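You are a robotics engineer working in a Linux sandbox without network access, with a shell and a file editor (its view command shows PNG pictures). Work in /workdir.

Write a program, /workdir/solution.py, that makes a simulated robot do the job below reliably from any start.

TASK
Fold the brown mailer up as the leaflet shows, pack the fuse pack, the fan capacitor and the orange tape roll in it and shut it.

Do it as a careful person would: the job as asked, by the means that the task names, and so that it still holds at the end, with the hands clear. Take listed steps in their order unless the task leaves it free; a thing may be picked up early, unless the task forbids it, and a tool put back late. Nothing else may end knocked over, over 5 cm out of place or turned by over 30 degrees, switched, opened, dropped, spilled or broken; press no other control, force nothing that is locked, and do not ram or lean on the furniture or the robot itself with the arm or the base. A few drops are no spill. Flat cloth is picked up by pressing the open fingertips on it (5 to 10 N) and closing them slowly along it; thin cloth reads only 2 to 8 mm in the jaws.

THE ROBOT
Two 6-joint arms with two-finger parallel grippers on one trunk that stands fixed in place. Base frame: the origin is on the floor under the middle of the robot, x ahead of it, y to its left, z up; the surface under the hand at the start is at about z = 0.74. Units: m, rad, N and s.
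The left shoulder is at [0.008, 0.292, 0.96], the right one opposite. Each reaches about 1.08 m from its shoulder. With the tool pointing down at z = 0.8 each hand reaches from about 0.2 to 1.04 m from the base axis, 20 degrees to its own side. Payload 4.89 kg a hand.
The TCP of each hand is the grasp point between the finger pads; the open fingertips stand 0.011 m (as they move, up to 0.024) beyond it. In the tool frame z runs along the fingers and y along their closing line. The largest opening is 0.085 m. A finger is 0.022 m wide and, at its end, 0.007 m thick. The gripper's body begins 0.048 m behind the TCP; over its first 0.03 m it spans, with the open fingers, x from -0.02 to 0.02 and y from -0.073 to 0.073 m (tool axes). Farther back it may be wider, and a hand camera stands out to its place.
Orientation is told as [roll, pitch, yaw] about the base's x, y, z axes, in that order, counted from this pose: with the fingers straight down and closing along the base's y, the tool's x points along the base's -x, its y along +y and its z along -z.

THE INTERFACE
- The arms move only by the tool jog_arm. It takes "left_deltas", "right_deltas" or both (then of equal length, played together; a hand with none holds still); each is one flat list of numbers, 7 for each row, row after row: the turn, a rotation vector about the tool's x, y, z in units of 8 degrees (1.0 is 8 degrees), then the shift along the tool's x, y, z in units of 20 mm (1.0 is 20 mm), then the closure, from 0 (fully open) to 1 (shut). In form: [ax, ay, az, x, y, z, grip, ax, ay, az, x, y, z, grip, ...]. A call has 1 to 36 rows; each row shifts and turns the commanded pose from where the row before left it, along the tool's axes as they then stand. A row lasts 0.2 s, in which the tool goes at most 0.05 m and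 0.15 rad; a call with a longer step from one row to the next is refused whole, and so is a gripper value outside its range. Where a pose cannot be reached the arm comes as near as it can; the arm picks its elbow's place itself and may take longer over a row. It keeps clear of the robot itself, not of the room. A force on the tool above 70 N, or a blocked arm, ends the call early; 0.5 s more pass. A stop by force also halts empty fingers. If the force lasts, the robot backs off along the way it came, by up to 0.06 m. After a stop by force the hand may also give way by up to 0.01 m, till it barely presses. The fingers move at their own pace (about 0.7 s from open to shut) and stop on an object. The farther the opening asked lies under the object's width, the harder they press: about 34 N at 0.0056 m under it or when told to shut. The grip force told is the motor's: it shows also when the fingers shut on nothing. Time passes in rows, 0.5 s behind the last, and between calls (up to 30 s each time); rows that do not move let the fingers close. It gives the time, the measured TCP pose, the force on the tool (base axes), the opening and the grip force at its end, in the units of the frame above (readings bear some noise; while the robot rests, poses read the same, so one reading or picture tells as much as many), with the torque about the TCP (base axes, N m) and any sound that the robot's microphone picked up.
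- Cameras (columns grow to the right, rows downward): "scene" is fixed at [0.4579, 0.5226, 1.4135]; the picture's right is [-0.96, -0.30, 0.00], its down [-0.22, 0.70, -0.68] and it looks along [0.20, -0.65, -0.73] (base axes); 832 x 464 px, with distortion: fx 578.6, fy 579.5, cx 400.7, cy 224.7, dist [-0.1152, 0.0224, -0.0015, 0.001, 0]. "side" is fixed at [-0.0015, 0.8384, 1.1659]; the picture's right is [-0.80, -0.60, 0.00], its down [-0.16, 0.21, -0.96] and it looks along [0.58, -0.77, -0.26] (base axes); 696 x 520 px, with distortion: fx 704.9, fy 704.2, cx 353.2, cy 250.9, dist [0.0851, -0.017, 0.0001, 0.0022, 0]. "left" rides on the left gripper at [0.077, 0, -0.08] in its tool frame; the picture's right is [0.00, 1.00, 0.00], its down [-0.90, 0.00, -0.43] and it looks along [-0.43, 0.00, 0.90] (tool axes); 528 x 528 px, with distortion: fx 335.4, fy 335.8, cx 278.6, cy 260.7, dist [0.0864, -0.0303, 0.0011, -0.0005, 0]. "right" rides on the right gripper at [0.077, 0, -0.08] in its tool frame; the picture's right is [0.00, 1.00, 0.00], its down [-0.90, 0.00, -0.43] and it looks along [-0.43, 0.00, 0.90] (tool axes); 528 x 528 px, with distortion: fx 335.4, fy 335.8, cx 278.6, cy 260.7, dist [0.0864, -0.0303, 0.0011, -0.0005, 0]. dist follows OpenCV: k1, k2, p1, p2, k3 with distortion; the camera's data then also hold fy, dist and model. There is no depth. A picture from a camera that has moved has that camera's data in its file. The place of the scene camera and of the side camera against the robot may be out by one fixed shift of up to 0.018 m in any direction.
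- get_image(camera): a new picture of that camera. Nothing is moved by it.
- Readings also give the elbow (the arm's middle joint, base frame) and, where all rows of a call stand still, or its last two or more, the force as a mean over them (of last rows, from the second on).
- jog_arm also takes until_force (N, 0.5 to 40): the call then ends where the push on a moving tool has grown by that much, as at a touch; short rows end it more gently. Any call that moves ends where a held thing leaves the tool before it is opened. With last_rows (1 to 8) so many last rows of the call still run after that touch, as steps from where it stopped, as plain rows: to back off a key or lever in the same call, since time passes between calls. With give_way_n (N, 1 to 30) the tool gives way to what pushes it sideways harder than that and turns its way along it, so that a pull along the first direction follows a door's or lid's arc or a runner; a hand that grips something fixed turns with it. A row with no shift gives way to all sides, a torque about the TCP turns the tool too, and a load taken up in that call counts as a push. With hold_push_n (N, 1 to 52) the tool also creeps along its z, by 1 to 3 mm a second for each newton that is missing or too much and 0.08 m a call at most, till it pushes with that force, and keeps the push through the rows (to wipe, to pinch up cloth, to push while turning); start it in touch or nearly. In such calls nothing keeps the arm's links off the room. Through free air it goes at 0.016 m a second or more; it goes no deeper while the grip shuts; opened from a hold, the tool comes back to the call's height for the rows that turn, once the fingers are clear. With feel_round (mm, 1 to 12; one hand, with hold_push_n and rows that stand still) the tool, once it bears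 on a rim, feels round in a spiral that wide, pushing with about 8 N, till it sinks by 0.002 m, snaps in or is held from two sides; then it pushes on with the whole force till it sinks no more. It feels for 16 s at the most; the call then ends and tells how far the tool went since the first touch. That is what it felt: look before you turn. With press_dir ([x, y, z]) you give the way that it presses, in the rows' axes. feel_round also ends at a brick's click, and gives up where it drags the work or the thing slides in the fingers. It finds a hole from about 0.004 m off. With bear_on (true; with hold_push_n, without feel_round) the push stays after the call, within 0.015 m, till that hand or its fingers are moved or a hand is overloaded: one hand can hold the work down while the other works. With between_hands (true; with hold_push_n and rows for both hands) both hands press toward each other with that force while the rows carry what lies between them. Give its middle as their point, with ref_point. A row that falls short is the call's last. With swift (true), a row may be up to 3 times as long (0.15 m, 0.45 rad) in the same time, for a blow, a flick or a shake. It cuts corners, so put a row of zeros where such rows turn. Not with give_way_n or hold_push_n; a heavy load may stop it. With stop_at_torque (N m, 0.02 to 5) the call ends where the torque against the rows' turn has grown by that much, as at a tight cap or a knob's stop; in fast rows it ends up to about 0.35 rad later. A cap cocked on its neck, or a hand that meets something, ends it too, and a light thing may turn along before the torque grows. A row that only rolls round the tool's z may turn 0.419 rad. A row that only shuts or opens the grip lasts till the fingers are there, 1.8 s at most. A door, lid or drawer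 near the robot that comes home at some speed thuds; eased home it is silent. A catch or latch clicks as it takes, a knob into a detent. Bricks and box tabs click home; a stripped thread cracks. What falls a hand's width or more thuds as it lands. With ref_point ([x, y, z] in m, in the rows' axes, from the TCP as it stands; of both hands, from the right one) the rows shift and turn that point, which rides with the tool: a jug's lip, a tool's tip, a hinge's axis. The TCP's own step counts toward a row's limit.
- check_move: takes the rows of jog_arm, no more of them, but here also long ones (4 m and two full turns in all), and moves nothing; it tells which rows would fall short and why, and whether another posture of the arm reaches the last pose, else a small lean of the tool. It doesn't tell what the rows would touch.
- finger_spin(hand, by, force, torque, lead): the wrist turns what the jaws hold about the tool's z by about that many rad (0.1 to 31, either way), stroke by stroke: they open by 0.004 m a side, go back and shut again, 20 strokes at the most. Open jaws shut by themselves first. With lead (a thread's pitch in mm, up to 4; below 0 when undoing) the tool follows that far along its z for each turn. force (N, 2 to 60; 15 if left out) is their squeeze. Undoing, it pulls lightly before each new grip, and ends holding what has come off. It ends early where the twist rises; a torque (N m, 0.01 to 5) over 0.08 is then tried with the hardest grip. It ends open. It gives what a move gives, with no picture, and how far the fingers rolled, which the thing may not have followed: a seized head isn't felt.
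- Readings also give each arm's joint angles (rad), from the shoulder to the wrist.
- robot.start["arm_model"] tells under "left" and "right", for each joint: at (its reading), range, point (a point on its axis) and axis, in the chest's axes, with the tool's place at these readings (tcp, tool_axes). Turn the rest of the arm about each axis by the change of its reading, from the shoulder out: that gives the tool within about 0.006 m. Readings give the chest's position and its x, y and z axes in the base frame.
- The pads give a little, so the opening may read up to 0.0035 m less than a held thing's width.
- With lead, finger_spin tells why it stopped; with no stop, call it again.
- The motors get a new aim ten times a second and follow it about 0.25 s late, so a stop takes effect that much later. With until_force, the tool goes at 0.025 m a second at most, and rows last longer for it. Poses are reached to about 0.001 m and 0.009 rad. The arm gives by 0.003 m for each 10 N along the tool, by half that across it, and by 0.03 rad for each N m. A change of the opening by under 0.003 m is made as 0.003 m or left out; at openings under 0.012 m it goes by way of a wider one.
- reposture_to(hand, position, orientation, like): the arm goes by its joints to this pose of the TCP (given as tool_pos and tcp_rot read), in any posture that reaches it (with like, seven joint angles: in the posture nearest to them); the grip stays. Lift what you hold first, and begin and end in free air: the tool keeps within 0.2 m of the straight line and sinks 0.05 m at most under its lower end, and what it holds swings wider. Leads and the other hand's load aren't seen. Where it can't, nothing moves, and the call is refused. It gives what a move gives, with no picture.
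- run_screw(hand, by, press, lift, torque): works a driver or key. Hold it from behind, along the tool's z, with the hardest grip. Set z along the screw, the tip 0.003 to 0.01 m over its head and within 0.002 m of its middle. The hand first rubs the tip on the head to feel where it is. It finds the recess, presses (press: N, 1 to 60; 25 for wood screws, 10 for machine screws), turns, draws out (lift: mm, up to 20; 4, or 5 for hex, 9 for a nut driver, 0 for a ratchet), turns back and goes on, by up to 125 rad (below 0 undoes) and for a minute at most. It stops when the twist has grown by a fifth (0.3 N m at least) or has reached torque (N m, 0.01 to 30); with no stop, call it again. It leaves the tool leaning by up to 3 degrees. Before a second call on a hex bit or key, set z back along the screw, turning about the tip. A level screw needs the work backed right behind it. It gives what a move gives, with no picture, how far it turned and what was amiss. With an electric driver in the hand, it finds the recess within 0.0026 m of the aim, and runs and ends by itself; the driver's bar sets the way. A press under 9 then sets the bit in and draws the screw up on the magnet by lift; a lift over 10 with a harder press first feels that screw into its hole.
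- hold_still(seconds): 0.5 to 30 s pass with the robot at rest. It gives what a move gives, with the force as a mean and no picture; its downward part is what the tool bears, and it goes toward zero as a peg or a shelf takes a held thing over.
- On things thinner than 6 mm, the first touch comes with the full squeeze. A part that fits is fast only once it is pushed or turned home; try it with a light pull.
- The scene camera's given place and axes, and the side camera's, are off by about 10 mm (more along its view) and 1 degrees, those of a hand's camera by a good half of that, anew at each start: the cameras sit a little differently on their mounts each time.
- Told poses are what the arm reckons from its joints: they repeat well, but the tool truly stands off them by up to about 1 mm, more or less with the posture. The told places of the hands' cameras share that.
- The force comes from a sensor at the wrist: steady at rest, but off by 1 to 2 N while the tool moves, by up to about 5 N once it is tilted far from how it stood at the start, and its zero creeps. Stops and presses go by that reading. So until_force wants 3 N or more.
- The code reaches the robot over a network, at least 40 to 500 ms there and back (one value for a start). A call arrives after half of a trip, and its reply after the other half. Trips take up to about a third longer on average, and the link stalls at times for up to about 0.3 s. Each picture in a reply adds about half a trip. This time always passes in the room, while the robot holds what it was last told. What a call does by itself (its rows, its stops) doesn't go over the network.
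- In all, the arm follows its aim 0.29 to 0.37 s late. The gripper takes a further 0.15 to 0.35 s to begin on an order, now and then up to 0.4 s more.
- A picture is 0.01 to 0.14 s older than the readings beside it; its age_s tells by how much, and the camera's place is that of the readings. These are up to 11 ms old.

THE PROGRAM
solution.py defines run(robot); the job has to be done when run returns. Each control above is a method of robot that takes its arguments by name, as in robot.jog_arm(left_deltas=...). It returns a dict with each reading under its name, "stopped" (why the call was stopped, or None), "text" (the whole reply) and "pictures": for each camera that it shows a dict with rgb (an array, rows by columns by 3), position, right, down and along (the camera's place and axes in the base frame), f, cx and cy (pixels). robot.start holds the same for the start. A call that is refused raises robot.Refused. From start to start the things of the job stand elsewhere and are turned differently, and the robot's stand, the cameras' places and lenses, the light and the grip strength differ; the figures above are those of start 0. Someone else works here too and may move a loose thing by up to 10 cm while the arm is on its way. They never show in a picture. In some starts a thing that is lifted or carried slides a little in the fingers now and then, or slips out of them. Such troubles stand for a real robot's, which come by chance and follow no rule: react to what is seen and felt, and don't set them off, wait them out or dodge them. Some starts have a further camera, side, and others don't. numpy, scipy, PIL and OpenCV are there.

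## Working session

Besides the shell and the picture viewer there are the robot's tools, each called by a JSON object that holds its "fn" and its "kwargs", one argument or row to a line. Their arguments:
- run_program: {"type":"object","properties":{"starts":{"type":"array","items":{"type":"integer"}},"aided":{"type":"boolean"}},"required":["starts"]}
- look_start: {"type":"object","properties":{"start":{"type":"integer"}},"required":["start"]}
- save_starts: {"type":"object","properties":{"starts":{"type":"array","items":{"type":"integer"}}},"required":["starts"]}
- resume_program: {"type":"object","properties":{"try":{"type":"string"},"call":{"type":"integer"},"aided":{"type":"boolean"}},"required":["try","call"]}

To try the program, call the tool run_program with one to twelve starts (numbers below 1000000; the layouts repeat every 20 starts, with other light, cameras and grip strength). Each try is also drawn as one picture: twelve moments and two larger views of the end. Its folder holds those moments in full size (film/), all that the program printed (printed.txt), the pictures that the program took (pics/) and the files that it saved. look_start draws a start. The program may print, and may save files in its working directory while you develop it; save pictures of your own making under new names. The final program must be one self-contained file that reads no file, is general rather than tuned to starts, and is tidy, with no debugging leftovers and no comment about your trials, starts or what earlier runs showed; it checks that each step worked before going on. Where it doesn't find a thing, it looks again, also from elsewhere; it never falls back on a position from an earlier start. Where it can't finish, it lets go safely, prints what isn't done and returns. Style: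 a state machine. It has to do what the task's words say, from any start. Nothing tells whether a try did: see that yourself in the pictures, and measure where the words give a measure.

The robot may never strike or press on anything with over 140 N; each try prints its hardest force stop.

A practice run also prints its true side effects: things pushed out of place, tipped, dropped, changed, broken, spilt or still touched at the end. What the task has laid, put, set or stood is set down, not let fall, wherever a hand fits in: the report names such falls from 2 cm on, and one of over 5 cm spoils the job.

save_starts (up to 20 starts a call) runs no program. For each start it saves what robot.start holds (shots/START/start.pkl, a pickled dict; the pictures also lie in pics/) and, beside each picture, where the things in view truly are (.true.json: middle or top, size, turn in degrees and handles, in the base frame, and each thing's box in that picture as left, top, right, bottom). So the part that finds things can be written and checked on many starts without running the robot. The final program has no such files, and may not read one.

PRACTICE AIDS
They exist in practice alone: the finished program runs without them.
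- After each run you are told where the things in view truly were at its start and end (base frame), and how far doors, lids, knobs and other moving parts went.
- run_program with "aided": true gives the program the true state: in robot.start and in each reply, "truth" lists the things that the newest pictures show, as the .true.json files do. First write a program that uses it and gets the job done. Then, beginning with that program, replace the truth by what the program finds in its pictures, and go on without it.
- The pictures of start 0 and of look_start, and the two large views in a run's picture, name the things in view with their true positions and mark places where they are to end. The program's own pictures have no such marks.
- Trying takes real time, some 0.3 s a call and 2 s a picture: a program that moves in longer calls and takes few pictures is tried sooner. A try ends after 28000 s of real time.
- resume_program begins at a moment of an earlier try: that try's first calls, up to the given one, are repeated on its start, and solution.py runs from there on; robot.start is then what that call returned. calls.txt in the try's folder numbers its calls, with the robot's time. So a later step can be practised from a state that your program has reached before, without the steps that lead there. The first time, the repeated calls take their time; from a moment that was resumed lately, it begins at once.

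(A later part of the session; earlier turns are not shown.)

View /workdir/v.png

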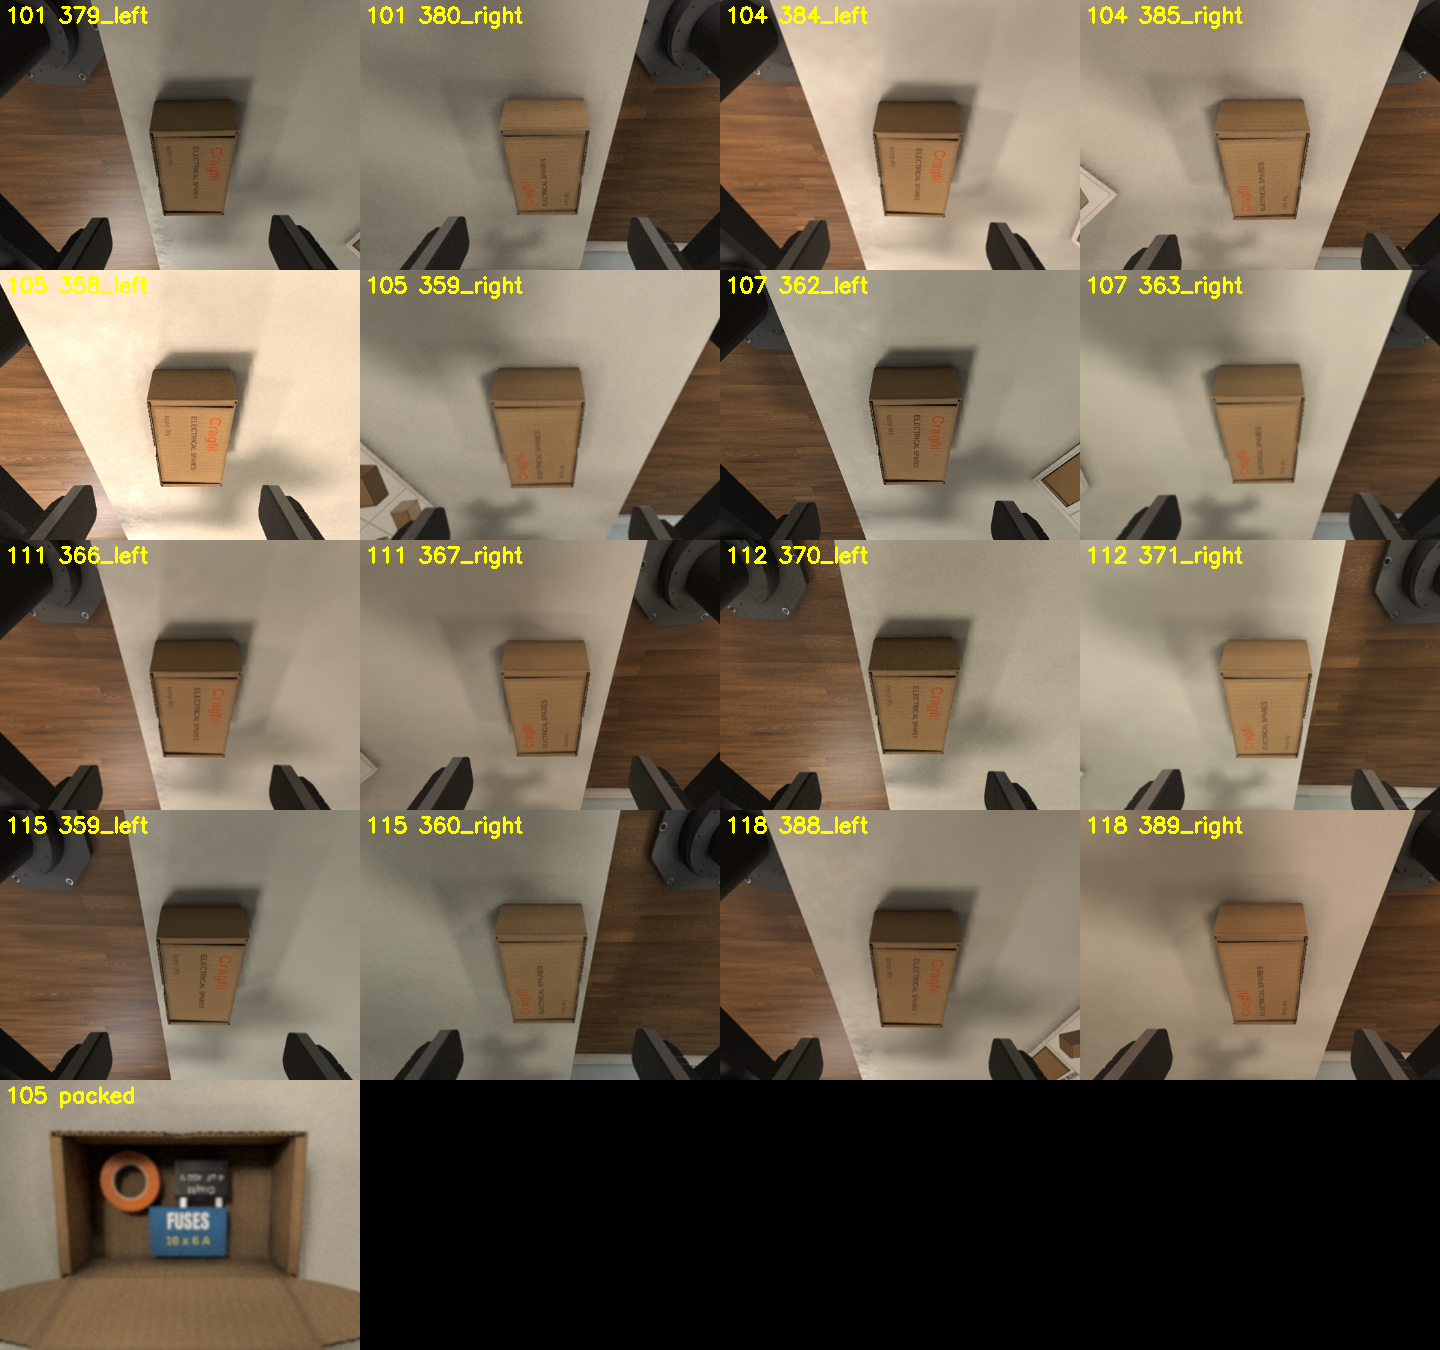

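```bash
cd /workdir && wc -l solution.py && python3 -c "import ast;ast.parse(open('solution.py').read());print('parses')" && grep -nE "open\(|pickle|truth|DEV|imwrite|\.save\(" solution.py; md5sum solution.py; find . -name 'solution.py' -not -path './solution.py' | sort | tail -3 | xargs -r md5sum
```

```text
1403 solution.py
parses
bf5bc35880e161270cbba4ef17b70517  solution.py
bf5bc35880e161270cbba4ef17b70517  ./runs/056_start112/solution.py
bf5bc35880e161270cbba4ef17b70517  ./runs/056_start115/solution.py
bf5bc35880e161270cbba4ef17b70517  ./runs/056_start118/solution.py
```

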